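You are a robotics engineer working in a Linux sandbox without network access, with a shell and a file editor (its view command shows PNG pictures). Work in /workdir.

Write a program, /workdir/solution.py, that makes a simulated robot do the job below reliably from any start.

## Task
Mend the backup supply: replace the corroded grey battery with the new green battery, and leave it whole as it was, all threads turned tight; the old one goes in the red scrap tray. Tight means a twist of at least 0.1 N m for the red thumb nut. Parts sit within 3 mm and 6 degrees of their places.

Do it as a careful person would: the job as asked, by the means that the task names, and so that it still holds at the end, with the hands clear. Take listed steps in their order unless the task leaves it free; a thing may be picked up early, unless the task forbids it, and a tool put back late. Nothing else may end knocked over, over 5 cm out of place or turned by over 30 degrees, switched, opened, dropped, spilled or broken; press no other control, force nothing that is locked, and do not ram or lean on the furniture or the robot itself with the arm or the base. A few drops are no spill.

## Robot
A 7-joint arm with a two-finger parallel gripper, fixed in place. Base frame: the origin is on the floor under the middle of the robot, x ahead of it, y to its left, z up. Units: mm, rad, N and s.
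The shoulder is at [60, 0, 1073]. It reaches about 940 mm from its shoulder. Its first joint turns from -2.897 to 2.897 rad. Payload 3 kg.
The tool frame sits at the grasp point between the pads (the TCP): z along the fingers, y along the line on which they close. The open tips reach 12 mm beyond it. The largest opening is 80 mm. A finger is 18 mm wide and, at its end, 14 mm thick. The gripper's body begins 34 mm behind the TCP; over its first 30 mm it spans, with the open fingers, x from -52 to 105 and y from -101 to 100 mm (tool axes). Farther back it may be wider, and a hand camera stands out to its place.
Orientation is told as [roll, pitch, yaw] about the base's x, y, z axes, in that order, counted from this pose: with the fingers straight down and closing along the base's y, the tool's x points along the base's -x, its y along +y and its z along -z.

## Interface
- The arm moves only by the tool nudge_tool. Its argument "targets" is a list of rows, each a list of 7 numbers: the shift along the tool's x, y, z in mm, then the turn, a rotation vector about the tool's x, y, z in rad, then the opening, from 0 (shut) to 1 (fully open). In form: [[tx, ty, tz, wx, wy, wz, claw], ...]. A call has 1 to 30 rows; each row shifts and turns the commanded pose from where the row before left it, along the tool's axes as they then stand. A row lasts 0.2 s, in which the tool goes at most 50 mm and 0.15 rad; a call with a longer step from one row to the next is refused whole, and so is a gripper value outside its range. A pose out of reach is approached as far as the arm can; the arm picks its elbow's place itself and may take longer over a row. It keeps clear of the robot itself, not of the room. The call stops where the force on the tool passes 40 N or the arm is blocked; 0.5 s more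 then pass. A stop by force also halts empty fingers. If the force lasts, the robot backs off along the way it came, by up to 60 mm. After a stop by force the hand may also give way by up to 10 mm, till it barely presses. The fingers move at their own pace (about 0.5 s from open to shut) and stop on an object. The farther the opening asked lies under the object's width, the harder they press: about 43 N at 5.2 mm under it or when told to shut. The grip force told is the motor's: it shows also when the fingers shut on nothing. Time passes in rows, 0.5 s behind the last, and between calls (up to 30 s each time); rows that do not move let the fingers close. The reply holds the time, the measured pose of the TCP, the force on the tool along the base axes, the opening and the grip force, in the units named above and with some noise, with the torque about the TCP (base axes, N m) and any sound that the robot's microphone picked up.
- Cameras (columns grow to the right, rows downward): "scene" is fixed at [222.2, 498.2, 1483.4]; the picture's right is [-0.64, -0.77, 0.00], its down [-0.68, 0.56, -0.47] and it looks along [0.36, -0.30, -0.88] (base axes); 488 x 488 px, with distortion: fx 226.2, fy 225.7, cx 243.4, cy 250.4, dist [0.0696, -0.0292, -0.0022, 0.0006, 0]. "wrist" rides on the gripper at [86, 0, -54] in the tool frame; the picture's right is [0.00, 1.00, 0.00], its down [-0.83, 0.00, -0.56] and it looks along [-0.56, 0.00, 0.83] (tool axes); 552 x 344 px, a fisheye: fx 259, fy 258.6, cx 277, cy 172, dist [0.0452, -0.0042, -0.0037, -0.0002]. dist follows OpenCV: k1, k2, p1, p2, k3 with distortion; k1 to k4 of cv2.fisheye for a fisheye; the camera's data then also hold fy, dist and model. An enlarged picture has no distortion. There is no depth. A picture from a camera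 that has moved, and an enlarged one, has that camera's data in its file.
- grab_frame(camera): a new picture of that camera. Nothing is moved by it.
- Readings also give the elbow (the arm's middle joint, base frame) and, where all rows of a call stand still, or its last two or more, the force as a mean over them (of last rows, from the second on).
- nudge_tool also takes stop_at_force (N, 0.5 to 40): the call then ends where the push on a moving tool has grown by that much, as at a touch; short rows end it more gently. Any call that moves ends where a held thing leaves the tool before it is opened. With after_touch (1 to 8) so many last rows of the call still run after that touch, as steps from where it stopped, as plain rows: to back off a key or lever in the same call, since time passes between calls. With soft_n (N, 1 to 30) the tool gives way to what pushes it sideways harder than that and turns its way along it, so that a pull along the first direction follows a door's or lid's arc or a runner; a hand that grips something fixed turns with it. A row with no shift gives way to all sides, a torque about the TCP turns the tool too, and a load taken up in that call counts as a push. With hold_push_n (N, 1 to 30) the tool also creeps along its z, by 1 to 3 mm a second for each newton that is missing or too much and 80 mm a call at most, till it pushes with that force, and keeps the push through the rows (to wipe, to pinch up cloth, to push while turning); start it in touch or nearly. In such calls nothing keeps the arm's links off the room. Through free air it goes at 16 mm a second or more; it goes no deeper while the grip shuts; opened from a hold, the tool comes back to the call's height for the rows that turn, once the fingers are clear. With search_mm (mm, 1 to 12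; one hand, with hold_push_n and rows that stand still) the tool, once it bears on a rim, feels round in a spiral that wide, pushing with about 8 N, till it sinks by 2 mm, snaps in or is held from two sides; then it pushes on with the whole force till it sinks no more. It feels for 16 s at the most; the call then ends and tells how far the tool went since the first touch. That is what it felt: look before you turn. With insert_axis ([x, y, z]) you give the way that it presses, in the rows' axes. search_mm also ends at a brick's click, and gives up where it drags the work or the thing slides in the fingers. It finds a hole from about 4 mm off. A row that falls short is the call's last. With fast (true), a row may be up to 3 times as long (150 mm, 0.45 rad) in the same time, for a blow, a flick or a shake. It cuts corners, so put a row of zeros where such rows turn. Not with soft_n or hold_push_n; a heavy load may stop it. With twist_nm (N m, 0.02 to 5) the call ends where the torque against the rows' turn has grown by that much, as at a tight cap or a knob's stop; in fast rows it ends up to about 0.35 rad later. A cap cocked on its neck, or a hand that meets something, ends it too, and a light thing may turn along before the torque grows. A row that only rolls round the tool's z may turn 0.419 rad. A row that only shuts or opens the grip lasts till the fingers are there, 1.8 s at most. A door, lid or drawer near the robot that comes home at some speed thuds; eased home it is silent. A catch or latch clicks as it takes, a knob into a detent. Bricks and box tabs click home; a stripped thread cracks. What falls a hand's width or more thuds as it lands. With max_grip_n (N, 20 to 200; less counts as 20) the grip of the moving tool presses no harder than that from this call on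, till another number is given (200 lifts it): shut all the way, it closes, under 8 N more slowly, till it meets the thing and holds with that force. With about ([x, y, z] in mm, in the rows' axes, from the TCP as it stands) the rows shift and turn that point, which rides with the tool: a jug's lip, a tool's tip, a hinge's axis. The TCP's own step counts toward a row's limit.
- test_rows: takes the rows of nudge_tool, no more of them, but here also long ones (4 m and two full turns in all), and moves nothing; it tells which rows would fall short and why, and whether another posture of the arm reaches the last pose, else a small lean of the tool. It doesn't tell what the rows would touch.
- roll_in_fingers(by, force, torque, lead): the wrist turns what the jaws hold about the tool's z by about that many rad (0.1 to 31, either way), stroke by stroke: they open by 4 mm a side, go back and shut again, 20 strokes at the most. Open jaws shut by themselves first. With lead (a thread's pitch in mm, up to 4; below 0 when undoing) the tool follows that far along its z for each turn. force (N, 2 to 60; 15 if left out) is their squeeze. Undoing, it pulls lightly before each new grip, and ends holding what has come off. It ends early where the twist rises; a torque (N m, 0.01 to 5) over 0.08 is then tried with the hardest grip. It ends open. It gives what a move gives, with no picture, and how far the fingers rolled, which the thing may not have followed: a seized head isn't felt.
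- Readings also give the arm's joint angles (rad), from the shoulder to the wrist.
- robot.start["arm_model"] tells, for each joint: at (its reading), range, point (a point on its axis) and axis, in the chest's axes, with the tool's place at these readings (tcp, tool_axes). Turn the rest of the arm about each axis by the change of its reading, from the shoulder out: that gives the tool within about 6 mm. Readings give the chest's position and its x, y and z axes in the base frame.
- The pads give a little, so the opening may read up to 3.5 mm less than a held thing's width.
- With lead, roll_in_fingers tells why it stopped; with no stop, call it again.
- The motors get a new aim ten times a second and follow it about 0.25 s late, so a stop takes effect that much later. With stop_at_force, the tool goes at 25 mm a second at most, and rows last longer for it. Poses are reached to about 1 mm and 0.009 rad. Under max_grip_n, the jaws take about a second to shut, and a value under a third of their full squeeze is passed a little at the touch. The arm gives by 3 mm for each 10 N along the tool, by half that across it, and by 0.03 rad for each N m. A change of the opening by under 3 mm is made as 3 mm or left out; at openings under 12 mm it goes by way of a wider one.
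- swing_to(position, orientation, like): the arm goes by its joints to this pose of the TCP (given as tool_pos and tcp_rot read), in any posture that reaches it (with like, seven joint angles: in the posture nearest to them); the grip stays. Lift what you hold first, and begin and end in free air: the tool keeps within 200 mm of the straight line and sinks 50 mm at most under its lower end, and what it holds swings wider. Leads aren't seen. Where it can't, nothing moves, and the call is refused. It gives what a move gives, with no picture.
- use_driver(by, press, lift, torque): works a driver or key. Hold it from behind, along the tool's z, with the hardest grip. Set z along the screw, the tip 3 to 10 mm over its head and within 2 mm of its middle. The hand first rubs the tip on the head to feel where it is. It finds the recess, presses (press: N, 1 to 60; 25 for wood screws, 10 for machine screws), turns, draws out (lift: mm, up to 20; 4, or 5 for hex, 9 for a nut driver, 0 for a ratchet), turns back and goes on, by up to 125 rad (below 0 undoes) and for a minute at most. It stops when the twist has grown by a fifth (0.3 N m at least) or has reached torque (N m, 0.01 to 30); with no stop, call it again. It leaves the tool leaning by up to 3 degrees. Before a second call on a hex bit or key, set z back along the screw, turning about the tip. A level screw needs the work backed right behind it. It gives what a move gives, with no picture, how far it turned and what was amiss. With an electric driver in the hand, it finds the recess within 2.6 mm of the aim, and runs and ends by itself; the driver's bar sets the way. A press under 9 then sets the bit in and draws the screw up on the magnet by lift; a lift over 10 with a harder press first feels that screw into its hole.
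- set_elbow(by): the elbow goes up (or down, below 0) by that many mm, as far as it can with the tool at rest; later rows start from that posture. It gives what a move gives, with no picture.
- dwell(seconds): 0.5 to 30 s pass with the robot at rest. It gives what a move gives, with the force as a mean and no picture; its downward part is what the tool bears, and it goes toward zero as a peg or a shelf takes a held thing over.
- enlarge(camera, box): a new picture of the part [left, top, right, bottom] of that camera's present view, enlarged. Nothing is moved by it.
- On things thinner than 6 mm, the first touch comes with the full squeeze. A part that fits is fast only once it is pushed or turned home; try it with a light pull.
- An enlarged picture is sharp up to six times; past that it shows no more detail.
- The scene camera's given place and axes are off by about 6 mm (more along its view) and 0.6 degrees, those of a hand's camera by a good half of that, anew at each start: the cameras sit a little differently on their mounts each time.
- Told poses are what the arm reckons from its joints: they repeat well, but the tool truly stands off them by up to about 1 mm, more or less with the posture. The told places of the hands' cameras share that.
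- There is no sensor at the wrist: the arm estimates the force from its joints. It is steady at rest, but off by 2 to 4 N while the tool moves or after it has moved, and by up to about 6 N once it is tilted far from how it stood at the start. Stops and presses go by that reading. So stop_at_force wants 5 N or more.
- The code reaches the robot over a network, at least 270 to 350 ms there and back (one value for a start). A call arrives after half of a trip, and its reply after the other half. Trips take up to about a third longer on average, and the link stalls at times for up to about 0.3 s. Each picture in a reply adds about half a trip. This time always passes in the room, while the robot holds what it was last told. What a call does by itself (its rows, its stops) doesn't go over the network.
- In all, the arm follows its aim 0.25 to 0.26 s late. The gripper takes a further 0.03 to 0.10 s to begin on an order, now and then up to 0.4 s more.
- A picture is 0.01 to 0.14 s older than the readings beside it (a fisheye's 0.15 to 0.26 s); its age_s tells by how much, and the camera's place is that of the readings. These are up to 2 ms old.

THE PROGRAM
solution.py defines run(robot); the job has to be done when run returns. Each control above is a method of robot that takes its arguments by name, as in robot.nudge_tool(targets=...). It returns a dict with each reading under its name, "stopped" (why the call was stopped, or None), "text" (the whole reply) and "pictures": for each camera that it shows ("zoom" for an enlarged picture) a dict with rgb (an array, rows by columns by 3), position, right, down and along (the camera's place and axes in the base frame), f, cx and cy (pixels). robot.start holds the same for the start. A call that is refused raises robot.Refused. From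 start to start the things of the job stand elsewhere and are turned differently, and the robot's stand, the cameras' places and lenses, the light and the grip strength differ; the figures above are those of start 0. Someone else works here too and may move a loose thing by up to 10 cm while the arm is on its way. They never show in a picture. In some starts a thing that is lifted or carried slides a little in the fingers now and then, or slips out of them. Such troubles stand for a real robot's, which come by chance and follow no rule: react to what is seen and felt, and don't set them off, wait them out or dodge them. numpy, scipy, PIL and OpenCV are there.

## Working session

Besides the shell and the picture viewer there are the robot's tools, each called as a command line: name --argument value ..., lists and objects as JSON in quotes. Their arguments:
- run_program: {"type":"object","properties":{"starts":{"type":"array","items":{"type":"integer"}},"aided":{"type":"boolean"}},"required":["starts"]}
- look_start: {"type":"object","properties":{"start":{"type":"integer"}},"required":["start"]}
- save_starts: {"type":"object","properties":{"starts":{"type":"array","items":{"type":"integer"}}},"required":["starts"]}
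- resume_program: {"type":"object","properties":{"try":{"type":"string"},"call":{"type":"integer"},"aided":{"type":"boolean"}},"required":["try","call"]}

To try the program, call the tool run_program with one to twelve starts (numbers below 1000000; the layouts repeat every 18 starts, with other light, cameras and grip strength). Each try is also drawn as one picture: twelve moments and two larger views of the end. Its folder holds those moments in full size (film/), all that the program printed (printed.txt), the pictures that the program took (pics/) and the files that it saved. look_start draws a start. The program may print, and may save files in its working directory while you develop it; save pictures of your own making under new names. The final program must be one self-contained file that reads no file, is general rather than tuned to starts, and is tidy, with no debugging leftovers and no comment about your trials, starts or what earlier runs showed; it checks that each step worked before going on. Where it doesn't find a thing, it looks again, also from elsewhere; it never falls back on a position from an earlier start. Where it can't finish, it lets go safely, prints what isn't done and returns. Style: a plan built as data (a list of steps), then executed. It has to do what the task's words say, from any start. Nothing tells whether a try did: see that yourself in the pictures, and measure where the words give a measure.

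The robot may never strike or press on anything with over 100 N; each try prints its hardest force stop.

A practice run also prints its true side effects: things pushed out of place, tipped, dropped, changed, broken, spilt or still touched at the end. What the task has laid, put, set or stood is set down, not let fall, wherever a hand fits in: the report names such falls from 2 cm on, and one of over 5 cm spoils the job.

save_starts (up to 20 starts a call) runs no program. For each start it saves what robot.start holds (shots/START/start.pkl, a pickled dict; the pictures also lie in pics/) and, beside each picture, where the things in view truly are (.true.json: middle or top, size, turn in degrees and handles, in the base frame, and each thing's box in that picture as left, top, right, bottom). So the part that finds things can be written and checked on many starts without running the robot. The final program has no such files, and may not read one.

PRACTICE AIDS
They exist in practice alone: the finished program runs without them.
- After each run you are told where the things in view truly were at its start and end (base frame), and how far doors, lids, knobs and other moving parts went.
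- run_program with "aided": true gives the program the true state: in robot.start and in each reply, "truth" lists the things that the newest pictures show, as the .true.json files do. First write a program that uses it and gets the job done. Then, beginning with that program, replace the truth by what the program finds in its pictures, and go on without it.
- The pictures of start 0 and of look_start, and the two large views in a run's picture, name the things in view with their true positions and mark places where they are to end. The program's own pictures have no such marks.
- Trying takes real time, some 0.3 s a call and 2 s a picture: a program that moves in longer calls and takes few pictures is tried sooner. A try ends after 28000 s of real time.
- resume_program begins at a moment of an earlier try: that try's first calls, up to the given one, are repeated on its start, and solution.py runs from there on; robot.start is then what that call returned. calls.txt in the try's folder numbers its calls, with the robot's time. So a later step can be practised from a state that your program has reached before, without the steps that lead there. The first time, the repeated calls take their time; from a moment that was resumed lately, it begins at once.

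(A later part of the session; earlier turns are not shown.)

run_program --starts '[83,85,86,88,90,91]' --aided true

```text
start 83: the program ran to its end; ended at 2111 s after 612 calls; force stops 1, the hardest at 40 N; side effects: wkey brown tipped; wkey yellow was pushed out of place; wkey brown was pushed out of place; picture: runs/038_start83/film.png
truly, at the start (base frame, mm): small backup supply middle [458.0, 455.0, 791.0], turned -75.0 degrees; new green battery middle [464.0, 687.0, 766.0], turned 122.0 degrees; battery cover middle [450.0, 484.0, 820.0], turned -75.0 degrees; red thumb nut middle [465.0, 429.0, 842.0], turned -75.0 degrees; red scrap tray top [785.0, 318.0, 744.0], turned 135.0 degrees
truly, at the end (base frame, mm): small backup supply middle [458.0, 454.0, 791.0], turned -75.0 degrees; battery cover middle [450.0, 483.0, 820.0], turned -75.0 degrees; red thumb nut middle [465.0, 428.0, 842.0], turned -47.0 degrees; corroded grey battery middle [786.0, 317.0, 770.0], turned -89.0 degrees; red scrap tray top [786.0, 318.0, 744.0], turned 135.0 degrees; red scrap tray middle [786.0, 318.0, 752.0], turned -45.0 degrees
Tried to undo the thumb nut and set it aside, but the part has slipped out of the fingers.
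Tried to lift off the cover, but the part has slipped out of the fingers.
Tried to pull out the link, but the part has slipped out of the fingers.
Tried to put the old battery in the scrap tray, but the part has slipped out of the fingers.
Tried to put the old battery in the scrap tray, but the part has slipped out of the fingers.
Tried to put the new battery in, but the part has slipped out of the fingers.
Tried to put the new battery in, but the part has slipped out of the fingers.
Tried to put the new battery in, but the part has slipped out of the fingers.
Tried to put the new battery in, but the part has slipped out of the fingers.
Tried to plug the link in, but the part has slipped out of the fingers.
Tried to put the cover on, but the part has slipped out of the fingers.
Done: the new battery is in, the supply is closed, and the old battery is in the scrap tray.

start 85: the program ran to its end; ended at 5509 s after 987 calls; force stops 0; side effects: wups cover on the floor; picture: runs/038_start85/film.png
truly, at the start (base frame, mm): small backup supply middle [514.0, 21.0, 791.0], turned -139.0 degrees; new green battery middle [712.0, 186.0, 766.0], turned -105.0 degrees; battery cover middle [537.0, 41.0, 820.0], turned -139.0 degrees; red thumb nut middle [494.0, 4.0, 842.0], turned -139.0 degrees; red scrap tray top [585.0, -242.0, 744.0], turned -93.0 degrees; red scrap tray middle [585.0, -242.0, 752.0], turned 87.0 degrees
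truly, at the end (base frame, mm): small backup supply middle [514.0, 22.0, 791.0], turned -139.0 degrees; new green battery middle [544.0, 47.0, 786.0], turned -139.0 degrees; battery cover middle [-641.0, 331.0, 33.0], turned 31.0 degrees; yellow battery link middle [568.0, 69.0, 809.0], turned -139.0 degrees; red thumb nut middle [685.0, -65.0, 749.0], turned -150.0 degrees; corroded grey battery middle [583.0, -243.0, 770.0], turned 162.0 degrees; red scrap tray top [583.0, -242.0, 744.0], turned -92.0 degrees; red scrap tray middle [583.0, -242.0, 752.0], turned 88.0 degrees
Tried to undo the thumb nut and set it aside, but the part has slipped out of the fingers.
Tried to undo the thumb nut and set it aside, but the fingers cannot get at the nut.
Tried to lift off the cover, but the part has slipped out of the fingers.
Tried to pull out the link, but the part has slipped out of the fingers.
Tried to put the old battery in the scrap tray, but the part has slipped out of the fingers.
Tried to put the new battery in, but the part has slipped out of the fingers.
Tried to plug the link in, but the part has slipped out of the fingers.
Tried to put the cover on, but the part has slipped out of the fingers.
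Tried to put the cover on, but the cover is not found.
Tried to put the cover on, but the cover is not found.
Tried to put the cover on, but the cover is not found.
Tried to put the cover on, but the cover is not found.
Tried to put the cover on, but the cover is not found.
Not done: put the cover on; turn the thumb nut on tight; make sure of the old battery in the tray; take the hand clear.

start 86: the program crashed; ended at 836 s after 258 calls; force stops 0; side effects: none; picture: runs/038_start86/film.png
truly, at the start (base frame, mm): small backup supply middle [510.0, -106.0, 791.0], turned -133.0 degrees; new green battery middle [661.0, 143.0, 766.0], turned 106.0 degrees; battery cover middle [530.0, -84.0, 820.0], turned -133.0 degrees; red thumb nut middle [491.0, -125.0, 842.0], turned -133.0 degrees; red scrap tray top [680.0, -380.0, 744.0], turned 90.0 degrees; blue key switch middle [580.0, 345.0, 752.0], turned -90.0 degrees; green play keycap middle [645.0, 345.0, 745.0], turned -90.0 degrees; plain silver knob middle [705.0, 345.0, 748.0], turned -90.0 degrees; red key switch middle [580.0, 390.0, 752.0], turned -90.0 degrees
truly, at the end (base frame, mm): small backup supply middle [510.0, -106.0, 791.0], turned -133.0 degrees; new green battery middle [537.0, -77.0, 786.0], turned -133.0 degrees; battery cover middle [530.0, -84.0, 820.0], turned -133.0 degrees; yellow battery link middle [559.0, -53.0, 809.0], turned -133.0 degrees; corroded grey battery middle [680.0, -382.0, 770.0], turned -165.0 degrees; green play keycap middle [645.0, 345.0, 745.0], turned -90.0 degrees; plain silver knob middle [705.0, 345.0, 748.0], turned -90.0 degrees; gold thumb nut middle [705.0, 390.0, 747.0], turned -90.0 degrees; red scrap tray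 middle [680.0, -380.0, 752.0], turned -90.0 degrees
he cover on, but the part has slipped out of the fingers.
Traceback (most recent call last):
  File "solution.py", line 1719, in run
    if not job.carry_out(step):
           ~~~~~~~~~~~~~^^^^^^
  File "solution.py", line 1670, in carry_out
    step.action(self, step.part)
    ~~~~~~~~~~~^^^^^^^^^^^^^^^^^
  File "solution.py", line 1797, in g
    try: return f(job, *a)
                ~^^^^^^^^^
  File "solution.py", line 1601, in screw_on
    self.enter(name)
    ~~~~~~~~~~^^^^^^
  File "solution.py", line 1498, in enter
    self.line_up(name)
    ~~~~~~~~~~~~^^^^^^
  File "solution.py", line 1484, in line_up
    self.take(name)
    ~~~~~~~~~^^^^^^
  File "solution.py", line 1435, in take
    self.pick(name)
    ~~~~~~~~~^^^^^^
  File "solution.py", line 1417, in pick
    grasp = self.reach_round(name)
  File "solution.py", line 1396, in reach_round
    if arm.feel(work.pose(name) @ grasp.tool @ shift(z=-28)) or not work.stays(name):
                                                                    ~~~~~~~~~~^^^^^^
  File "solution.py", line 1208, in stays
    if not self.spot(self.photograph(), name):
           ~~~~~~~~~^^^^^^^^^^^^^^^^^^^^^^^^^
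  File "solution.py", line 1769, in g
    t = _tm.process_time(); r = f(self, *a, **k); after(self, r, _tm.process_time() - t, *a, **k); return r
                                ~^^^^^^^^^^^^^^^
  File "solution.py", line 1144, in spot
    for doubt, reach, poses in self.guesses(view, name, around, radius):
                               ~~~~~~~~~~~~^^^^^^^^^^^^^^^^^^^^^^^^^^^^
  File "solution.py", line 1123, in guesses
    yield 0.08, 12.0, search([resting(solids, upended(up), level) for up in ups for level in levels], 2)
                      ~~~~~~^^^^^^^^^^^^^^^^^^^^^^^^^^^^^^^^^^^^^^^^^^^^^^^^^^^^^^^^^^^^^^^^^^^^^^^^^^^^
  File "solution.py", line 1112, in search
    return [pose for rest in rests for _, pose in candidates(view, solids, rest, around, radius, known)[:count]]
                                                  ~~~~~~~~~~^^^^^^^^^^^^^^^^^^^^^^^^^^^^^^^^^^^^^^^^^^^
  File "solution.py", line 659, in candidates
    best = np.array(np.unravel_index(score.argmax(), score.shape))
                                     ^^^^^^^^^^^^
AttributeError: 'int' object has no attribute 'argmax'

start 88: the program ran to its end; ended at 1294 s after 387 calls; force stops 0; side effects: none; picture: runs/038_start88/film.png
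truly, at the start (base frame, mm): small backup supply middle [616.0, 493.0, 791.0], turned -23.0 degrees; new green battery middle [505.0, 661.0, 766.0], turned 30.0 degrees; battery cover middle [589.0, 505.0, 820.0], turned -23.0 degrees; red thumb nut middle [641.0, 482.0, 842.0], turned -23.0 degrees; red scrap tray top [820.0, 354.0, 744.0], turned 135.0 degrees
truly, at the end (base frame, mm): small backup supply middle [616.0, 492.0, 791.0], turned -24.0 degrees; battery cover middle [589.0, 505.0, 820.0], turned -24.0 degrees; red thumb nut middle [641.0, 482.0, 842.0], turned -33.0 degrees; corroded grey battery middle [821.0, 353.0, 770.0], turned 15.0 degrees; red scrap tray top [820.0, 354.0, 744.0], turned 135.0 degrees; red scrap tray middle [820.0, 354.0, 752.0], turned -45.0 degrees; leaflet middle [908.0, 606.0, 873.0], turned -42.0 degrees
Tried to lift off the cover, but the part has slipped out of the fingers.
Tried to pull out the link, but the part has slipped out of the fingers.
Tried to put the old battery in the scrap tray, but the part has slipped out of the fingers.
Tried to put the new battery in, but the part has slipped out of the fingers.
Tried to put the new battery in, but the part has slipped out of the fingers.
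Tried to plug the link in, but the part has slipped out of the fingers.
Tried to put the cover on, but the part has slipped out of the fingers.
Done: the new battery is in, the supply is closed, and the old battery is in the scrap tray.

start 90: the program ran to its end; ended at 1778 s after 517 calls; force stops 0; side effects: none; picture: runs/038_start90/film.png
truly, at the start (base frame, mm): small backup supply middle [617.0, 304.0, 791.0], turned -85.0 degrees; new green battery middle [463.0, 614.0, 766.0], turned -69.0 degrees; battery cover middle [615.0, 334.0, 820.0], turned -85.0 degrees; red thumb nut middle [619.0, 277.0, 842.0], turned -85.0 degrees; red scrap tray top [891.0, 212.0, 744.0], turned 135.0 degrees
truly, at the end (base frame, mm): small backup supply middle [617.0, 303.0, 791.0], turned -85.0 degrees; battery cover middle [614.0, 334.0, 820.0], turned -85.0 degrees; red thumb nut middle [619.0, 277.0, 842.0], turned -125.0 degrees; corroded grey battery middle [874.0, 209.0, 770.0], turned 15.0 degrees; red scrap tray top [891.0, 212.0, 744.0], turned 135.0 degrees; red scrap tray middle [891.0, 212.0, 752.0], turned -45.0 degrees; leaflet middle [961.0, 441.0, 873.0], turned -42.0 degrees
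Tried to undo the thumb nut and set it aside, but the part has slipped out of the fingers.
Tried to lift off the cover, but the part has slipped out of the fingers.
Tried to pull out the link, but the part has slipped out of the fingers.
Tried to put the old battery in the scrap tray, but the part has slipped out of the fingers.
Tried to put the old battery in the scrap tray, but the check does not bear it out.
Tried to put the new battery in, but the part has slipped out of the fingers.
Tried to plug the link in, but the part has slipped out of the fingers.
Tried to put the cover on, but the part has slipped out of the fingers.
Tried to turn the thumb nut on tight, but the fingers missed the nut.
Tried to turn the thumb nut on tight, but the part has slipped out of the fingers.
Tried to turn the thumb nut on tight, but the part has slipped out of the fingers.
Done: the new battery is in, the supply is closed, and the old battery is in the scrap tray.

start 91: the program ran to its end; ended at 563 s after 176 calls; force stops 0; side effects: none; picture: runs/038_start91/film.png
truly, at the start (base frame, mm): small backup supply middle [274.0, 480.0, 791.0], turned -40.0 degrees; new green battery middle [274.0, 804.0, 766.0], turned 163.0 degrees; battery cover middle [251.0, 500.0, 820.0], turned -40.0 degrees; red thumb nut middle [295.0, 463.0, 842.0], turned -40.0 degrees; red scrap tray top [643.0, 460.0, 744.0], turned 135.0 degrees
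truly, at the end (base frame, mm): small backup supply middle [274.0, 480.0, 791.0], turned -40.0 degrees; new green battery middle [274.0, 804.0, 766.0], turned 163.0 degrees; battery cover middle [-25.0, 753.0, 815.0], turned -50.0 degrees; yellow battery link middle [460.0, 600.0, 780.0], turned -30.0 degrees; red thumb nut middle [360.0, 660.0, 747.0], turned 15.0 degrees; corroded grey battery middle [145.0, 594.0, 766.0], turned -105.0 degrees; red scrap tray top [643.0, 460.0, 744.0], turned 135.0 degrees; blue key switch middle [60.0, 902.0, 752.0], turned -45.0 degrees; green play keycap middle [106.0, 948.0, 745.0], turned -45.0 degrees; red key switch middle [28.0, 933.0, 752.0], turned -45.0 degrees; grey skip keycap middle [74.0, 979.0, 745.0], turned -45.0 degrees; plain silver knob middle [149.0, 990.0, 748.0], turned -45.0 degrees
Tried to lift off the cover, but the part has slipped out of the fingers.
Tried to pull out the link, but the part has slipped out of the fingers.
Tried to put the old battery in the scrap tray, but the part has slipped out of the fingers.
Tried to put the old battery in the scrap tray, but the arm cannot get there.
Tried to put the old battery in the scrap tray, but the arm cannot get there.
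Tried to put the old battery in the scrap tray, but the arm cannot get there.
Tried to put the old battery in the scrap tray, but the arm cannot get there.
Tried to put the old battery in the scrap tray, but the arm cannot get there.
Not done: put the old battery in the scrap tray; put the new battery in; plug the link in; put the cover on; turn the thumb nut on tight; make sure of the old battery in the tray; take the hand clear.
```

```bash
cd /workdir; cat dev/p2_vision.py
```

```text
# ---------------------------------------------------------------- pictures

PAINT = np.array([[130, 160, 135], [52, 52, 54], [124, 130, 128], [205, 205, 195], [150, 38, 36],
                  [38, 120, 58], [180, 140, 25], [48, 85, 150], [110, 110, 110]], float)
TINT_SPREAD = np.array([0.065, 0.13, 0.075, 0.08, 0.3, 0.24, 0.3, 0.25])
BRIGHTNESS = np.array([[70, 190], [0, 70], [62, 175], [165, 300], [25, 125], [28, 120], [50, 160], [45, 160]])
BLOOM = 0.23  # pixels by which a bright face spreads over a dark one


def tint_of(rgb):
    """Red and blue against green, whatever the brightness."""
    logs = np.log(rgb + 10)
    return logs[..., ::2] - logs[..., 1:2]


def level_of(rgb):
    return np.log(rgb.mean(-1, keepdims=True) + 10)


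class View:
    """A picture with its camera. `mount` corrects the told camera pose, in the camera's axes."""

    def __init__(self, picture, mount=None):
        self.told = np.eye(4)
        axes = np.array([picture["right"], picture["down"], picture["along"]], float).T
        self.told[:3, :3] = Rotation.from_matrix(axes).as_matrix()
        self.told[:3, 3] = picture["position"]
        self.remount(np.eye(4) if mount is None else mount)
        self.focal = np.array([picture["f"], picture.get("fy", picture["f"])], float)
        self.centre = np.array([picture["cx"], picture["cy"]], float)
        self.fisheye = picture.get("model") == "fisheye"
        self.dist = np.array(picture.get("dist", np.zeros(5)), float)
        self.raw = np.asarray(picture["rgb"], np.float32)
        self.height, self.width = self.raw.shape[:2]
        self.rgb = cv2.GaussianBlur(self.raw, (0, 0), 0.6)
        self.hand = []
        self.balance()

    def remount(self, mount):
        self.pose = self.told @ mount
        self.eye = self.pose[:3, 3]

    def distort(self, xy):
        r2 = np.minimum((xy ** 2).sum(-1, keepdims=True), 100.0 if self.fisheye else 3.0)
        if self.fisheye:
            radius = np.linalg.norm(xy, axis=-1, keepdims=True) + 1e-9
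            theta = np.arctan(radius)
            return xy / radius * theta * np.polyval(np.r_[self.dist[3::-1], 1], theta ** 2)
        k1, k2, p1, p2, k3 = self.dist
        x, y = xy[..., :1], xy[..., 1:]
        skew = np.concatenate([2 * p1 * x * y + p2 * (r2 + 2 * x * x), p1 * (r2 + 2 * y * y) + 2 * p2 * x * y], -1)
        return xy * (1 + r2 * (k1 + r2 * (k2 + r2 * k3))) + skew

    def project(self, points):
        local = (points - self.eye) @ self.pose[:3, :3]
        xy = np.clip(local[..., :2] / np.maximum(local[..., 2:], 1e-3), -8, 8)
        return np.where(local[..., 2:] > 1, self.distort(xy) * self.focal + self.centre, -1000.0)

    def rays(self, pixels):
        goal = (np.asarray(pixels, float) - self.centre) / self.focal
        if self.fisheye:
            radius = np.linalg.norm(goal, axis=-1, keepdims=True) + 1e-9
            theta = radius
            for _ in range(6):
                theta = radius / np.polyval(np.r_[self.dist[3::-1], 1], np.minimum(theta, 1.5) ** 2)
            local = np.concatenate([goal / radius * np.sin(theta), np.cos(theta)], -1)
        else:
            xy = goal
            for _ in range(12):
                xy = xy + 0.8 * (goal - self.distort(xy))
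            local = np.concatenate([xy, np.ones_like(xy[..., :1])], -1)
        return unit(local) @ self.pose[:3, :3].T

    def inside(self, pixels, margin=2):
        ok = ((pixels >= margin) & (pixels <= np.array([self.width, self.height]) - 1 - margin)).all(-1)
        if self.fisheye:
            ok &= np.linalg.norm(pixels - self.centre, axis=-1) < 0.5 * self.width - margin
        return ok

    def sample(self, pixels):
        flat = pixels.reshape(len(pixels), -1, 2).astype(np.float32)
        colours = cv2.remap(self.rgb, flat, None, cv2.INTER_LINEAR, borderMode=cv2.BORDER_REPLICATE)
        return colours.reshape(*pixels.shape[:-1], 3)

    def balance(self):
        """Take out exposure and colour cast, by the pale green of the bench."""
        pixels = np.mgrid[:self.width:4, :self.height:4].reshape(2, -1).T
        rays, rgb = self.rays(pixels), self.rgb[pixels[:, 1], pixels[:, 0]]
        spots = self.eye + rays * (BENCH - self.eye[2]) / np.minimum(rays[:, 2:], -1e-3)
        rgb = rgb[(np.linalg.norm(spots[:, :2], axis=1) < 1100) & (rgb[:, 1] > 70)]
        tint = tint_of(rgb)
        rgb = rgb[(tint.sum(1) < -0.2) & (tint.max(1) < -0.02) & (tint.min(1) > -0.45)]
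        if len(rgb) > 150:
            self.rgb *= (PAINT[TABLE] / np.median(rgb, axis=0)).astype(np.float32)

    def colours(self, points):
        """How likely each colour is where these points are seen, and whether they are in sight."""
        pixels = self.project(points)
        rgb = self.sample(pixels)
        off = np.linalg.norm(tint_of(rgb)[..., None, :] - tint_of(PAINT[:UNKNOWN]), axis=-1) / TINT_SPREAD
        level = level_of(rgb)
        dim = (level - np.clip(level, *np.log(BRIGHTNESS.T + 10))) / 0.12
        likely = np.exp(-0.5 * (off ** 2 + dim ** 2))
        sight = self.inside(pixels)
        sight[sight] = cast(self.eye, unit(points[sight] - self.eye), self.hand)[3] < 0
        return (likely / (likely.sum(-1, keepdims=True) + 0.03)).astype(np.float32), sight


def cast(origin, rays, bodies):
    """Trace rays through (solids, pose) bodies to the bench: depth, colour, upward normal, body."""
    depth = np.where(rays[:, 2] < -1e-3, (BENCH - origin[..., 2]) / np.minimum(rays[:, 2], -1e-3), 1e5)
    colour = np.where(depth < 1e5, TABLE, UNKNOWN)
    upward, owner = np.ones(len(rays)), np.full(len(rays), -1)
    for index, (solids, pose) in enumerate(bodies):
        start, along = carry(inverse(pose), origin), rays @ pose[:3, :3]
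        for solid in solids:
            centre, radius = ball_of((solid,))
            close = np.flatnonzero((along @ (centre - start)) ** 2 > np.sum((centre - start) ** 2) - radius ** 2)
            t, normal = solid.hit(start, along[close])
            nearer = t < depth[close]
            hits = close[nearer]
            depth[hits], colour[hits], owner[hits] = t[nearer], solid.colour, index
            upward[hits] = normal[nearer] @ pose[2, :3]
    return depth, colour, upward, owner


# ---------------------------------------------------------------- measuring by edges

class Outline:
    """The edges of a body that a view should show, and where the picture has them."""

    def __init__(self, view, solids, pose, others):
        self.view = view
        edges = np.vstack([solid.edges for solid in solids if solid.traced])
        toward = carry(inverse(pose), view.eye) - edges[:, :3]
        front_a, front_b = (toward * edges[:, 6:9]).sum(1) > 0, (toward * edges[:, 9:]).sum(1) > 0
        sharp = (edges[:, 6:9] * edges[:, 9:]).sum(1) < 0.5
        traced = (front_a != front_b) | (front_a & front_b & sharp)
        edges = edges[traced]
        points = carry(pose, edges[:, :3])
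        pixels = view.project(points)
        _, spaced = np.unique(np.floor(pixels / 2.5), axis=0, return_index=True)
        keep = spaced[view.inside(pixels[spaced], 4)]
        edges, points, pixels = edges[keep], points[keep], pixels[keep]
        tangent = unit(view.project(points + 0.2 * edges[:, 3:6] @ pose[:3, :3].T) - pixels)
        normal = tangent[:, ::-1] * [1, -1]
        rays = np.vstack([unit(points - view.eye), view.rays(pixels - 2 * normal), view.rays(pixels + 2 * normal)])
        depth, colour, upward, owner = (a.reshape(3, -1) for a in cast(view.eye, rays, [(solids, pose)] + others))
        distance = np.linalg.norm(points - view.eye, axis=1)
        shade = PAINT[colour] * (0.62 + 0.38 * np.clip(upward, 0, 1))[..., None]
        tint, level = tint_of(PAINT[colour[2]]) - tint_of(PAINT[colour[1]]), level_of(shade[2]) - level_of(shade[1])
        crease = (front_a & front_b)[traced][keep] & (colour[1] != DARK)
        same_light = (owner[1:] == 0).all(0) & (np.abs(upward[1] - upward[2]) < 0.05)
        level = np.where((crease | same_light)[:, None], level, level - np.clip(level, -0.45, 0.45))
        step = np.c_[2 * tint, level]
        hidden = (depth[0] < distance - 0.6) | ((owner[1:] > 0) & (depth[1:] < distance - 3)).any(0)
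        keep = ~hidden & (np.linalg.norm(step, axis=1) > 0.2) & (colour[1:] != UNKNOWN).all(0)
        self.points, self.normal, self.step = edges[keep, :3], normal[keep], step[keep]
        self.scale = view.focal[0] / distance[keep]

    def search(self, pose, reach):
        """Look along each edge's normal, `reach` mm either way, for the expected change of colour."""
        self.pixels = self.view.project(carry(pose, self.points))
        self.found = np.zeros(len(self.points), bool)
        if not len(self.points):
            return
        span = np.clip(reach * self.scale, 2.0, 20.0)[:, None]
        offsets = np.arange(-span.max() - 2, span.max() + 2.01, 0.5)
        line = self.pixels[:, None] + offsets[:, None] * self.normal[:, None]
        side = self.normal[:, None, ::-1] * [1, -1]
        profile = sum(self.view.sample(line + k * side) for k in (-1, 0, 1)) / 3
        offsets, size = offsets[3:-3], np.linalg.norm(profile[:, 4:-2] - profile[:, 2:-4], axis=2)
        look = np.concatenate([2 * tint_of(profile), level_of(profile)], -1)
        share = ((look[:, 6:] - look[:, :-6]) * self.step[:, None]).sum(2) / (self.step ** 2).sum(1, keepdims=True)
        peak = (size > np.roll(size, 1, 1)) & (size >= np.roll(size, -1, 1)) & (np.abs(offsets) < span)
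        merit = peak * (share > 0.15) * (size > 2.5) * np.minimum(share, 0.6) * np.exp(-(offsets / span) ** 2)
        rows, best = np.arange(len(size)), np.clip(merit.argmax(1), 1, size.shape[1] - 2)
        a, b, c = (size[rows, best + k] for k in (-1, 0, 1))
        offset = offsets[best] + 0.25 * np.clip((a - c) / np.minimum(a - 2 * b + c, -1e-6), -1, 1)
        offset += BLOOM * np.clip(self.step[:, 2], -1, 1)
        self.pixels = self.pixels + offset[:, None] * self.normal
        self.found = merit.max(1) > 0
        self.weight = self.found * np.clip(b / 15, 0.2, 1)

    def misses(self, pose):
        return ((self.view.project(carry(pose, self.points)) - self.pixels) * self.normal).sum(1)

    def support(self, pose):
        """The share of the expected edges that lie where the pose puts them."""
        return float(np.mean(self.found & (np.abs(self.misses(pose)) < 1.0))) if len(self.points) else 0.0


def solve(misses, weight, start, sigma, width):
    """Robust least squares, with a normal prior of the given sigma about zero."""
    x = start.copy()
    for _ in range(3):
        r = misses(x)
        slope = np.array([(misses(x + 1e-3 * d) - r) / 1e-3 for d in np.diag(sigma)]).T
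        w = 0.5 * weight / (1 + (r / width) ** 2) ** 2
        normal = slope.T @ (slope * w[:, None]) + np.eye(len(x))
        x -= sigma * np.linalg.solve(normal, slope.T @ (w * r) + x / sigma)
    return x


def fit(view, solids, pose, others, sigma, reach=4.0, axes=None):
    """Refine a pose on a picture; `sigma` is its freedom along and about `axes`, upright by default."""
    x, sigma = np.zeros(6), np.array(sigma, float)
    axes = frame(middle_of(solids, pose)) if axes is None else axes

    def moved(x):
        return axes @ frame(x[:3], x[3:]) @ inverse(axes) @ pose

    for share in (1.0, 1.0, 0.5, 0.25, 0.0):
        outline = Outline(view, solids, moved(x), others)
        outline.search(moved(x), share * reach)
        if outline.found.sum() < 12:
            return pose, 0.0
        width = max(0.8, 0.7 * share * reach * np.median(outline.scale))
        x = solve(lambda x: outline.misses(moved(x)), outline.weight, x, sigma, width)
    return moved(x), outline.support(moved(x))


def reconcile(outlines, rough):
    """The camera mount and the pose on the bench that make several views of one body agree."""
    x, sigma = np.zeros(9), np.array([4, 4, 10, 0.006, 0.006, 0.006, 20, 20, 0.1])

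    def place(x):
        for outline in outlines:
            outline.view.remount(frame(x[:3], x[3:6]))
        return standing(*(x[6:] + [*rough[:2, 3], heading(rough)]))

    def misses(x):
        pose = place(x)
        return np.concatenate([outline.misses(pose) for outline in outlines])

    for width in (30, 8, 2, 0.8, 0.8):
        x = solve(misses, np.concatenate([outline.weight for outline in outlines]), x, sigma, width)
    return frame(x[:3], x[3:6]), place(x)


# ---------------------------------------------------------------- finding by colour

def lattice(centre, cell, count):
    """A level square of points, `count` cells to each side of the centre."""
    steps = np.arange(-count, count + 1) * cell
    return np.stack(np.meshgrid(centre[0] + steps, centre[1] + steps, centre[2], indexing="ij"), -1)[:, :, 0]


def stencil(view, solids, pose, cell, others=()):
    """A level lattice through a body, and the weight of each colour that should be seen at its points."""
    centre, radius = ball_of(solids)
    points = lattice(carry(pose, centre), cell, int(1.15 * radius / cell) + 4)
    rays = unit(points - view.eye).reshape(-1, 3)
    _, colour, _, owner = (a.reshape(points.shape[:2]) for a in cast(view.eye, rays, [(solids, pose), *others]))
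    around = ndimage.binary_dilation(owner == 0, iterations=3) & (owner < 0)
    masks = np.stack([around] + [(owner == 0) & (colour == k) for k in range(1, UNKNOWN)], -1)
    weights = masks / np.sqrt(masks.sum((0, 1)) + 5)
    return points, (weights / max(weights.sum(), 1e-6)).astype(np.float32)


def likeness(view, solids, pose, others):
    """How well the colours fit a body at this pose, and the share of it that is in sight."""
    points, weights = stencil(view, solids, pose, ball_of(solids)[1] / 22, others)
    colours, sight = view.colours(points)
    seen = weights[sight].sum()
    return float((weights * colours)[sight].sum() / max(seen, 1e-6)), float(seen)


def levels_on(view, face, spots, bodies):
    """The brightness at these spots of a face; None where they are hidden or seen too much aslant."""
    points = carry(face, spots)
    rays, pixels = unit(points - view.eye), view.project(points)
    open_to_view = cast(view.eye, rays, bodies)[0] > np.linalg.norm(points - view.eye, axis=1) - 1.5
    if -rays[0] @ face[:3, 2] < 0.35 or not (open_to_view & view.inside(pixels)).all():
        return None
    return level_of(view.sample(pixels))[:, 0]


def sign_of_hole(view, mouth, bodies):
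    """Above zero where a picture shows a dark hole at this pose, below where it shows none, zero if it is hidden."""
    angles = np.arange(8) * np.pi / 4
    level = levels_on(view, mouth, [(0, 0, 0), *zip(5.5 * np.cos(angles), 5.5 * np.sin(angles), np.zeros(8))], bodies)
    return 0.0 if level is None else max(np.median(level[1:]) - level[0], 0) - 0.25


def sign_of_label(view, face, bodies):
    """Above zero by how well a picture shows the link's label at this pose."""
    spots = lattice((0, 0, 0), 0.25, 29)[:, 13:-13]
    level = levels_on(view, face, spots.reshape(-1, 3), bodies)
    if level is None:
        return 0.0
    label = np.ones((53, 21), np.float32)
    cv2.polylines(label, [np.round(4 * np.fliplr(strokes) + (10, 26)).astype(np.int32) for strokes in LABEL], False, 0)
    label = cv2.GaussianBlur(label, (0, 0), 1.6)
    return max(cv2.matchTemplate(level.reshape(spots.shape[:2]), label, cv2.TM_CCOEFF_NORMED).max() - 0.45, 0)


def unexplained(view, points, known):
    """The colours at a lattice's points; those that the known bodies account for count as bench."""
    colours, sight = view.colours(points)
    expected = cast(view.eye, unit(points - view.eye).reshape(-1, 3), known)[1].reshape(*sight.shape, 1)
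    explained = ndimage.maximum_filter(expected == np.arange(UNKNOWN), (3, 3, 1))
    explained[..., TABLE] = True
    background = (colours * explained).sum(-1)
    colours[explained] = 0
    colours[..., TABLE] = background
    return colours, sight


def seeds(view, solids, rest, around, radius, known):
    """Places where a blob of the body's colours and size lies by itself."""
    centre, size = ball_of(solids)
    cell = max(size / 7, radius / 110)
    points = lattice((*around[:2], carry(rest, centre)[2]), cell, int((radius + size) / cell))
    colours, sight = unexplained(view, points, known)
    colours *= sight[..., None]
    own = colours[..., sorted({solid.colour for solid in solids} - {UNKNOWN})]
    own = np.prod([ndimage.gaussian_filter(layer, 0.4 * size / cell) + 0.02 for layer in own.transpose(2, 0, 1)], 0)
    bench = ndimage.gaussian_filter(colours[..., TABLE], 1.1 * size / cell)
    merit = own * bench ** 2 * (np.linalg.norm(points[..., :2] - around[:2], axis=-1) < radius)
    peaks = (merit == ndimage.maximum_filter(merit, int(size / cell) + 1)) & (merit > 0.02 * merit.max())
    return points[peaks][np.argsort(-merit[peaks])[:5]]


def candidates(view, solids, rest, around, radius, known=()):
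    """Scores and rough poses of a body that lies as `rest` does but is turned and shifted, best first."""
    centre, size = ball_of(solids)
    cell, found = size / 16, []
    for seed in seeds(view, solids, rest, around, radius, known):
        colours, sight = unexplained(view, lattice(seed, cell, int(1.15 * size / cell) + 16), known)
        colours[~sight] = 0.4
        poses, scores = [], []
        for yaw in np.arange(36) * np.pi / 18:
            pose = turn(z=yaw) @ rest
            pose[:2, 3] += seed[:2] - carry(pose, centre)[:2]
            weights = stencil(view, solids, pose, cell)[1]
            score = sum(cv2.matchTemplate(colours[..., k], weights[..., k], cv2.TM_CCORR)
                        for k in np.flatnonzero(weights.any((0, 1))))
            best = np.array(np.unravel_index(score.argmax(), score.shape))
            poses.append(shift(*(best - len(score) // 2) * cell) @ pose)
            scores.append(score.max())
        peaks = np.flatnonzero(scores == ndimage.maximum_filter1d(scores, 7, mode="wrap"))
        found += [(scores[k], poses[k]) for k in peaks]
    return sorted(found, key=lambda entry: -entry[0])
```

```bash
cd /workdir; cat dev/p3_arm.py; python3 dev/ev.py 38 91 | tail -60
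```

```text
# ---------------------------------------------------------------- the arm

def lean_and_yaw(tool):
    """Split a tool pose into its lean from straight down (a rotation vector) and its yaw."""
    lean = unit(np.cross([0, 0, -1], tool[:3, 2])) * np.arccos(np.clip(-tool[2, 2], -1, 1))
    return lean, heading(turn(*-lean) @ tool @ DOWN)


def angle_about(axis, start, end):
    return np.arctan2(axis @ np.cross(start, end), start @ end)


class Arm:
    UPPER, FORE, BEND, WRIST_BACK, WRIST_IN = 326.6, 392.8, 0.212, 207.0, 88.0

    def __init__(self, robot):
        self.robot, self.reading, self.heard = robot, robot.start, ""
        model = robot.start["arm_model"]
        self.shoulder = np.add(robot.start["chest position"], model["point"][1])
        self.roll_middle, self.roll_half = np.mean(model["range"][6]), np.ptp(model["range"][6]) / 2
        self.full_stretch = self.UPPER + self.FORE
        self.opening = min(self.width, 80)

    def call(self, control, **arguments):
        try:
            reply = getattr(self.robot, control)(**arguments)
        except self.robot.Refused as refusal:
            raise Trouble(f"{control} was refused: {refusal}") from refusal
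        if "tool_pos" in reply:
            self.reading = reply
        self.heard += str(reply.get("heard", ""))
        return reply

    @property
    def pose(self):
        return frame(self.reading["tool_pos"], Rotation.from_euler("xyz", self.reading["tcp_rot"]).as_rotvec()) @ DOWN

    @property
    def width(self):
        return self.reading["width"]

    @property
    def roll(self):
        return self.reading["joint angles"][6] - self.roll_middle

    def bearing(self, point):
        return np.arctan2(point[1] - self.shoulder[1], point[0] - self.shoulder[0])

    def radius(self, points):
        return np.linalg.norm((points - self.shoulder)[..., :2], axis=-1)

    def posture(self, tool):
        """The stretch from shoulder to wrist, and the wrist's twist, flex and roll, with the elbow straight up."""
        axis = tool[:3, 2]
        flange = tool[:3, 3] - self.WRIST_BACK * axis - self.shoulder
        hinge = unit(np.cross(UP, flange))
        for _ in range(5):
            wrist = flange - self.WRIST_IN * np.cross(axis, hinge)
            stretch, across = np.linalg.norm(wrist), unit(np.cross(UP, wrist))
            cosine = (stretch ** 2 + self.FORE ** 2 - self.UPPER ** 2) / (2 * stretch * self.FORE)
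            dip = np.arccos(np.clip(cosine, -1, 1)) + self.BEND
            forearm = (np.cos(dip) * wrist + np.sin(dip) * np.cross(across, wrist)) / stretch
            normal = np.cross(forearm, axis)
            hinge = unit(normal * np.sign(normal @ across) + 0.02 * across)
        return (stretch, angle_about(forearm, across, hinge), angle_about(hinge, forearm, axis),
                wrap(angle_about(axis, hinge, tool[:3, 1]) - self.roll_middle))

    def strain(self, tool):
        """How near a pose is to the arm's limits: 0 well inside them, inf beyond."""
        stretch, twist, flex, roll = self.posture(tool)
        spare, spare_roll = min(self.full_stretch - stretch, stretch - 230), self.roll_half - abs(roll)
        if spare < 3 or spare_roll < 0.2 or flex < -0.4:
            return np.inf
        return max(30 - spare, 0) / 8 + 6 * max(0.6 - spare_roll, 0) + 2 * max(0.5 - flex, 0) + twist ** 2 + twist ** 4

    def within_reach(self, tool):
        """The pose, drawn toward the shoulder as far as it overstretches the arm."""
        outward = unit((tool[:3, 3] - self.WRIST_BACK * tool[:3, 2] - self.shoulder) * [1, 1, 0])
        return shift(*-outward * 1.1 * max(self.posture(tool)[0] - self.full_stretch + 3, 0)) @ tool

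    def skirting(self, poses):
        """The poses, moved outward where they cut in close to the shoulder."""
        radii = self.radius(np.array(poses)[:, :3, 3])
        return [shift(*unit((pose[:3, 3] - self.shoulder) * [1, 1, 0]) * short) @ pose
                for pose, short in zip(poses, np.maximum(min(radii[0], radii[-1], 450) - radii, 0))]

    def path(self, goal, pace, eased=True):
        """Poses along a straight line, at most `pace` apart, turning the way that the last joint allows."""
        start = self.pose
        (lean, yaw), (end_lean, end_yaw) = lean_and_yaw(start), lean_and_yaw(goal)
        swing = wrap(end_yaw - yaw)
        if abs(swing) > 0.3:
            rough = wrap(self.bearing(goal[:3, 3]) - self.bearing(start[:3, 3])) + self.roll - self.posture(goal)[3]
            swing = rough + wrap(swing - rough)
        way = goal[:3, 3] - start[:3, 3]
        count = max(np.linalg.norm(way) / pace, (abs(swing) + np.linalg.norm(end_lean - lean)) / 0.14, 0.5)
        count = int(np.ceil(count * (1.5 if eased else 1)))
        legs = int(np.ceil(count / 30))
        leg, part = np.divmod(np.linspace(0, legs, legs * int(np.ceil(count / legs)) + 1), 1)
        return [frame(start[:3, 3] + share * way, lean + share * (end_lean - lean)) @ turn(z=yaw + share * swing) @ DOWN
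                for share in (leg + (part ** 2 * (3 - 2 * part) if eased else part))[1:] / legs]

    def follow(self, poses, **options):
        """Go through these poses at the present opening; tells whether the arm was stopped."""
        rows = []
        for start, end in zip([self.pose] + poses, poses):
            (distance, angle), step = apart(start, end), inverse(start) @ end
            parts = int(max(distance / 49, angle / 0.149)) + 1
            rows += [[*step[:3, 3] / parts, *rotvec_of(step) / parts, self.opening / 80]] * parts
        for chunk in np.array_split(rows, int(np.ceil(len(rows) / 30))):
            reply = self.call("nudge_tool", targets=chunk.tolist(), **options)
            if "left the tool" in (reply["stopped"] or ""):
                raise Trouble("the part has slipped out of the fingers")
            if reply["stopped"]:
                return True
            for why in (str(reply[key]) for key in reply if "out of reach" in key):
                self.full_stretch -= 4 * ("stretched" in why)
                raise OutOfReach("the pose is out of reach")
        return False

    def go(self, poses):
        if self.follow(poses):
            raise Trouble(f"the move was stopped: {self.reading['stopped']}")

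    def move(self, goal, pace):
        self.go(self.path(goal, pace))

    def trim(self, goal, point=(0, 0, 0)):
        """Take out what is left of the way to a pose, as it shows at this point of the tool."""
        for _ in range(3):
            error = carry(goal, point) - carry(self.pose, point)
            if apart(self.pose, goal)[1] > 0.018:
                self.move(goal, pace=10.0)
            elif np.linalg.norm(error * [1, 1, 0.5]) > 0.55:
                self.move(shift(*0.6 * error) @ self.pose, pace=10.0)

    def feel(self, goal, force=8.0, pace=5.0):
        """Go slowly toward a pose; tells whether something was touched on the way."""
        return self.follow(self.path(goal, pace, eased=False), stop_at_force=force)

    def press(self, force, rows):
        """Stand still and push along the fingers, giving way sideways."""
        self.follow([self.pose] * rows, hold_push_n=force, soft_n=3)

    def feel_round(self):
        """Push down and feel round in a spiral till the held part sinks."""
        self.follow([self.pose] * 5, hold_push_n=9, search_mm=4, insert_axis=(-self.pose[2, :3]).tolist())

    def grip(self, opening):
        self.opening = min(opening, 80)
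        self.follow([self.pose])

    def twirl(self, by, force, **options):
        """Turn what is between the fingers along its thread; tells why that stopped and how far it went."""
        reply = self.call("roll_in_fingers", by=by, lead=float(np.copysign(PITCH, by)), force=force, **options)
        self.opening = 0 if reply["finger_force"] > 5 else min(reply["width"], 80)
        return reply["stopped"] or "", abs(reply["fingers rolled"])

    def mind_elbow(self):
        """Bring the elbow back up where it has sagged to one side."""
        if abs(self.reading["joint angles"][2]) > 0.3:
            with contextlib.suppress(Trouble):
                self.call("set_elbow", by=150)
    parking link [100.0 680.0 740.0|0.0 0.0 -30.0] room 120 (0.2s)
>>  DROP link at [104.1 674.8 872.0|0.0 0.0 -30.3] in supply [-254.9 40.4 132.2|0.0 0.0 9.5]
   #69 nudge {n: 10 o: 32} -> [99.2 679.5 911.2] [-0.005 0.003 1.053] F[-0.4 -2.5 0.9] w31.2  {heard: thud}
>>  Tried to pull out the link, but the part has slipped out of the fingers.
   #73 p17 link 4.0 q 0.90 [123.8 641.2 746.0|27.3 87.7 -6.0] err 0.9 1.0 -2.3 yaw 27.0 tilt 90
    spot link True [123.8 641.2 746.0|27.3 87.7 -6.0] (4.3s)
== pull out the link (call 73, t 343.5)
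    grasp link [-7.6 14.5 34.0|90.0 -0.0 -108.0] w14 posture [623.54   0.1    1.02  -2.01] (0.6s)
   #78 p18 link 4.0 q 1.00 [123.1 640.6 748.9|-25.8 90.0 -58.8] err 0.3 0.5 -0.1 yaw -25.8 tilt 90
   #80 p19 link 4.0 q 0.94 [122.9 640.7 748.8|-59.0 90.0 -92.0] err 0.0 0.5 -0.2 yaw -59.0 tilt 90
    parking link [470.2 617.8 780.0|90.0 0.0 -30.0] room 104 (3.2s)
    #91 p20 held link seen True sups 91 tool in part [-7.3 14.7 33.7|90.0 0.0 -108.2] err 0.4 -0.4 -1.1 yaw -0.6 tilt 90
   #94 nudge {saf: 6.0 n: 13 o: 0} -> [447.2 592.5 794.2] [-0.003 1.255 2.613] F[-2.0 -4.4 3.7] w14.2 TOUCH
    landed -0.51 over
   #98 p21 link 4.0 q 0.96 [470.5 618.4 780.0|90.0 0.0 -29.7] err 0.3 0.6 -0.0 yaw 0.3 tilt 90
== put the old battery in the scrap tray (call 98, t 408.5)
    grasp old battery [0.0 0.0 46.0|0.0 11.5 180.0] w43 posture [472.03  -0.33   0.59  -0.13] (0.3s)
   #101 p22 supply 4.0 q 0.91 [273.4 480.5 740.1|-0.0 -0.0 -39.8] err -0.6 0.5 0.6 yaw 0.2 tilt 0
   #103 p23 supply 4.0 q 0.81 [273.5 480.6 740.1|-0.1 -0.0 -39.9] err -0.5 0.7 0.6 yaw 0.1 tilt 0
>>  DROP old battery at [292.9 500.1 872.8|-0.1 0.9 -31.3] in supply [2.5 27.2 132.7|-0.0 0.9 8.6]
>>  Tried to put the old battery in the scrap tray, but the part has slipped out of the fingers.
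   #115 p24 old battery 12.0 q 0.87 [250.1 512.4 788.5|35.9 -11.8 -41.4] err -0.3 -0.3 0.3 yaw -0.4 tilt 38
    spot old battery True [250.1 512.4 788.5|35.9 -11.8 -41.4] (11.1s)
== put the old battery in the scrap tray (call 115, t 442.8)
    grasp old battery [5.3 0.0 42.2|8.0 -18.0 180.0] w43 posture [369.88   0.27  -0.3   -0.77] (0.7s)
   #118 p25 old battery 4.0 q 0.81 [250.3 513.0 788.0|36.2 -11.8 -41.4] err -0.3 0.2 -0.3 yaw -0.4 tilt 38
   #120 p26 old battery 5.265001143118304 q 0.75 [250.3 512.9 788.2|36.0 -11.9 -41.3] err -0.2 0.1 0.0 yaw -0.3 tilt 38
    parking old battery [100.0 660.0 740.0|0.0 -0.0 -120.0] room 117 (4.3s)
   #126 nudge {n: 19 o: 0} -> [168.4 568.2 920.5] [-0.255 -0.335 1.93] F[0.0 -3.2 -5.9] w45.0  {out of reach approached as far as the arm can: row 10 (row 10: joint 6 7 at i
   #128 nudge {n: 10 o: 0} -> [166.9 570.4 919.3] [-0.239 -0.353 1.899] F[2.0 -2.6 -6.0] w45.0  {out of reach approached as far as the arm can: row 2 (row 2: joint 6 7 at it
   #130 nudge {n: 10 o: 0} -> [164.7 572.0 920.5] [-0.23 -0.356 1.88] F[1.1 -3.1 -6.4] w45.0  {out of reach approached as far as the arm can: row 2 (row 2: joint 6 7 at its 
>>  Tried to put the old battery in the scrap tray, but the arm cannot get there.
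    parking old battery [120.0 700.0 740.0|0.0 0.0 -150.0] room 122 (1.8s)
   #134 nudge {n: 16 o: 0} -> [163.7 573.3 919.8] [-0.223 -0.37 1.855] F[0.4 -2.9 -5.5] w45.0  {out of reach approached as far as the arm can: row 2 (row 2: joint 6 7 at its
   #136 nudge {n: 16 o: 0} -> [163.2 574.2 921.1] [-0.227 -0.377 1.84] F[0.2 -2.6 -5.5] w45.0  {out of reach approached as far as the arm can: row 2 (row 2: joint 6 7 at its
   #138 nudge {n: 16 o: 0} -> [163.0 575.7 921.0] [-0.217 -0.391 1.82] F[1.1 -0.5 -5.9] w45.0  {out of reach approached as far as the arm can: row 2 (row 2: joint 6 7 at its
>>  Tried to put the old battery in the scrap tray, but the arm cannot get there.
== put the old battery in the scrap tray (call 140, t 506.4)
    parking old battery [120.0 700.0 740.0|0.0 0.0 -150.0] room 122 (1.6s)
   #142 nudge {n: 15 o: 0} -> [162.4 577.0 921.6] [-0.211 -0.4 1.799] F[1.0 0.5 -6.1] w45.0  {out of reach approached as far as the arm can: row 2 (row 2: joint 6 7 at its e
   #144 nudge {n: 15 o: 0} -> [161.4 577.8 921.2] [-0.202 -0.405 1.775] F[1.2 -0.6 -5.7] w45.0  {out of reach approached as far as the arm can: row 2 (row 2: joint 6 7 at it
   #146 nudge {n: 15 o: 0} -> [161.1 579.3 922.1] [-0.197 -0.415 1.754] F[1.4 -0.9 -5.5] w45.0  {out of reach approached as far as the arm can: row 2 (row 2: joint 6 7 at it
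>>  Tried to put the old battery in the scrap tray, but the arm cannot get there.
    parking old battery [120.0 700.0 740.0|0.0 0.0 -150.0] room 122 (1.6s)
   #150 nudge {n: 15 o: 0} -> [160.6 580.2 921.6] [-0.192 -0.422 1.735] F[1.6 -1.2 -4.8] w45.0  {out of reach approached as far as the arm can: row 2 (row 2: joint 6 7 at it
   #152 nudge {n: 15 o: 0} -> [159.7 581.2 921.9] [-0.188 -0.431 1.718] F[1.9 -2.2 -4.7] w45.0  {out of reach approached as far as the arm can: row 2 (row 2: joint 6 7 at it
   #154 nudge {n: 15 o: 0} -> [158.9 582.1 922.5] [-0.183 -0.441 1.707] F[1.0 -1.9 -4.8] w45.0  {out of reach approached as far as the arm can: row 2 (row 2: joint 6 7 at it
>>  Tried to put the old battery in the scrap tray, but the arm cannot get there.
== put the old battery in the scrap tray (call 156, t 529.8)
    parking old battery [120.0 700.0 740.0|0.0 0.0 -150.0] room 122 (1.7s)
   #158 nudge {n: 15 o: 0} -> [158.6 583.1 923.4] [-0.178 -0.45 1.688] F[0.6 -2.8 -5.9] w45.0  {out of reach approached as far as the arm can: row 2 (row 2: joint 6 7 at its
   #160 nudge {n: 14 o: 0} -> [157.9 583.9 922.3] [-0.171 -0.452 1.672] F[0.8 -1.6 -5.8] w45.0  {out of reach approached as far as the arm can: row 2 (row 2: joint 6 7 at it
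   #162 nudge {n: 14 o: 0} -> [158.1 584.3 923.1] [-0.164 -0.463 1.66] F[0.9 -2.3 -6.2] w45.0  {out of reach approached as far as the arm can: row 2 (row 2: joint 6 7 at its
>>  Tried to put the old battery in the scrap tray, but the arm cannot get there.
    parking old battery [120.0 700.0 740.0|0.0 0.0 -150.0] room 122 (1.7s)
   #166 nudge {n: 14 o: 0} -> [157.3 585.1 924.2] [-0.166 -0.469 1.646] F[1.3 -1.6 -6.8] w44.8  {out of reach approached as far as the arm can: row 2 (row 2: joint 6 7 at it
   #168 nudge {n: 14 o: 0} -> [157.1 586.4 923.4] [-0.152 -0.48 1.625] F[0.8 -1.4 -6.8] w44.8  {out of reach approached as far as the arm can: row 2 (row 2: joint 6 7 at its
   #170 nudge {n: 14 o: 0} -> [156.5 587.3 923.8] [-0.15 -0.484 1.609] F[0.2 -1.5 -5.4] w44.8  {out of reach approached as far as the arm can: row 2 (row 2: joint 6 7 at its
   #173 nudge {saf: 8.0 n: 19 o: 0} -> [156.1 587.5 824.2] [-0.148 -0.484 1.609] F[0.3 -2.6 -4.9] w43.0 TOUCH
>>  Not done: put the old battery in the scrap tray; put the new battery in; plug the link in; put the cover on; turn the thumb nut on tight; make sure of the o
```

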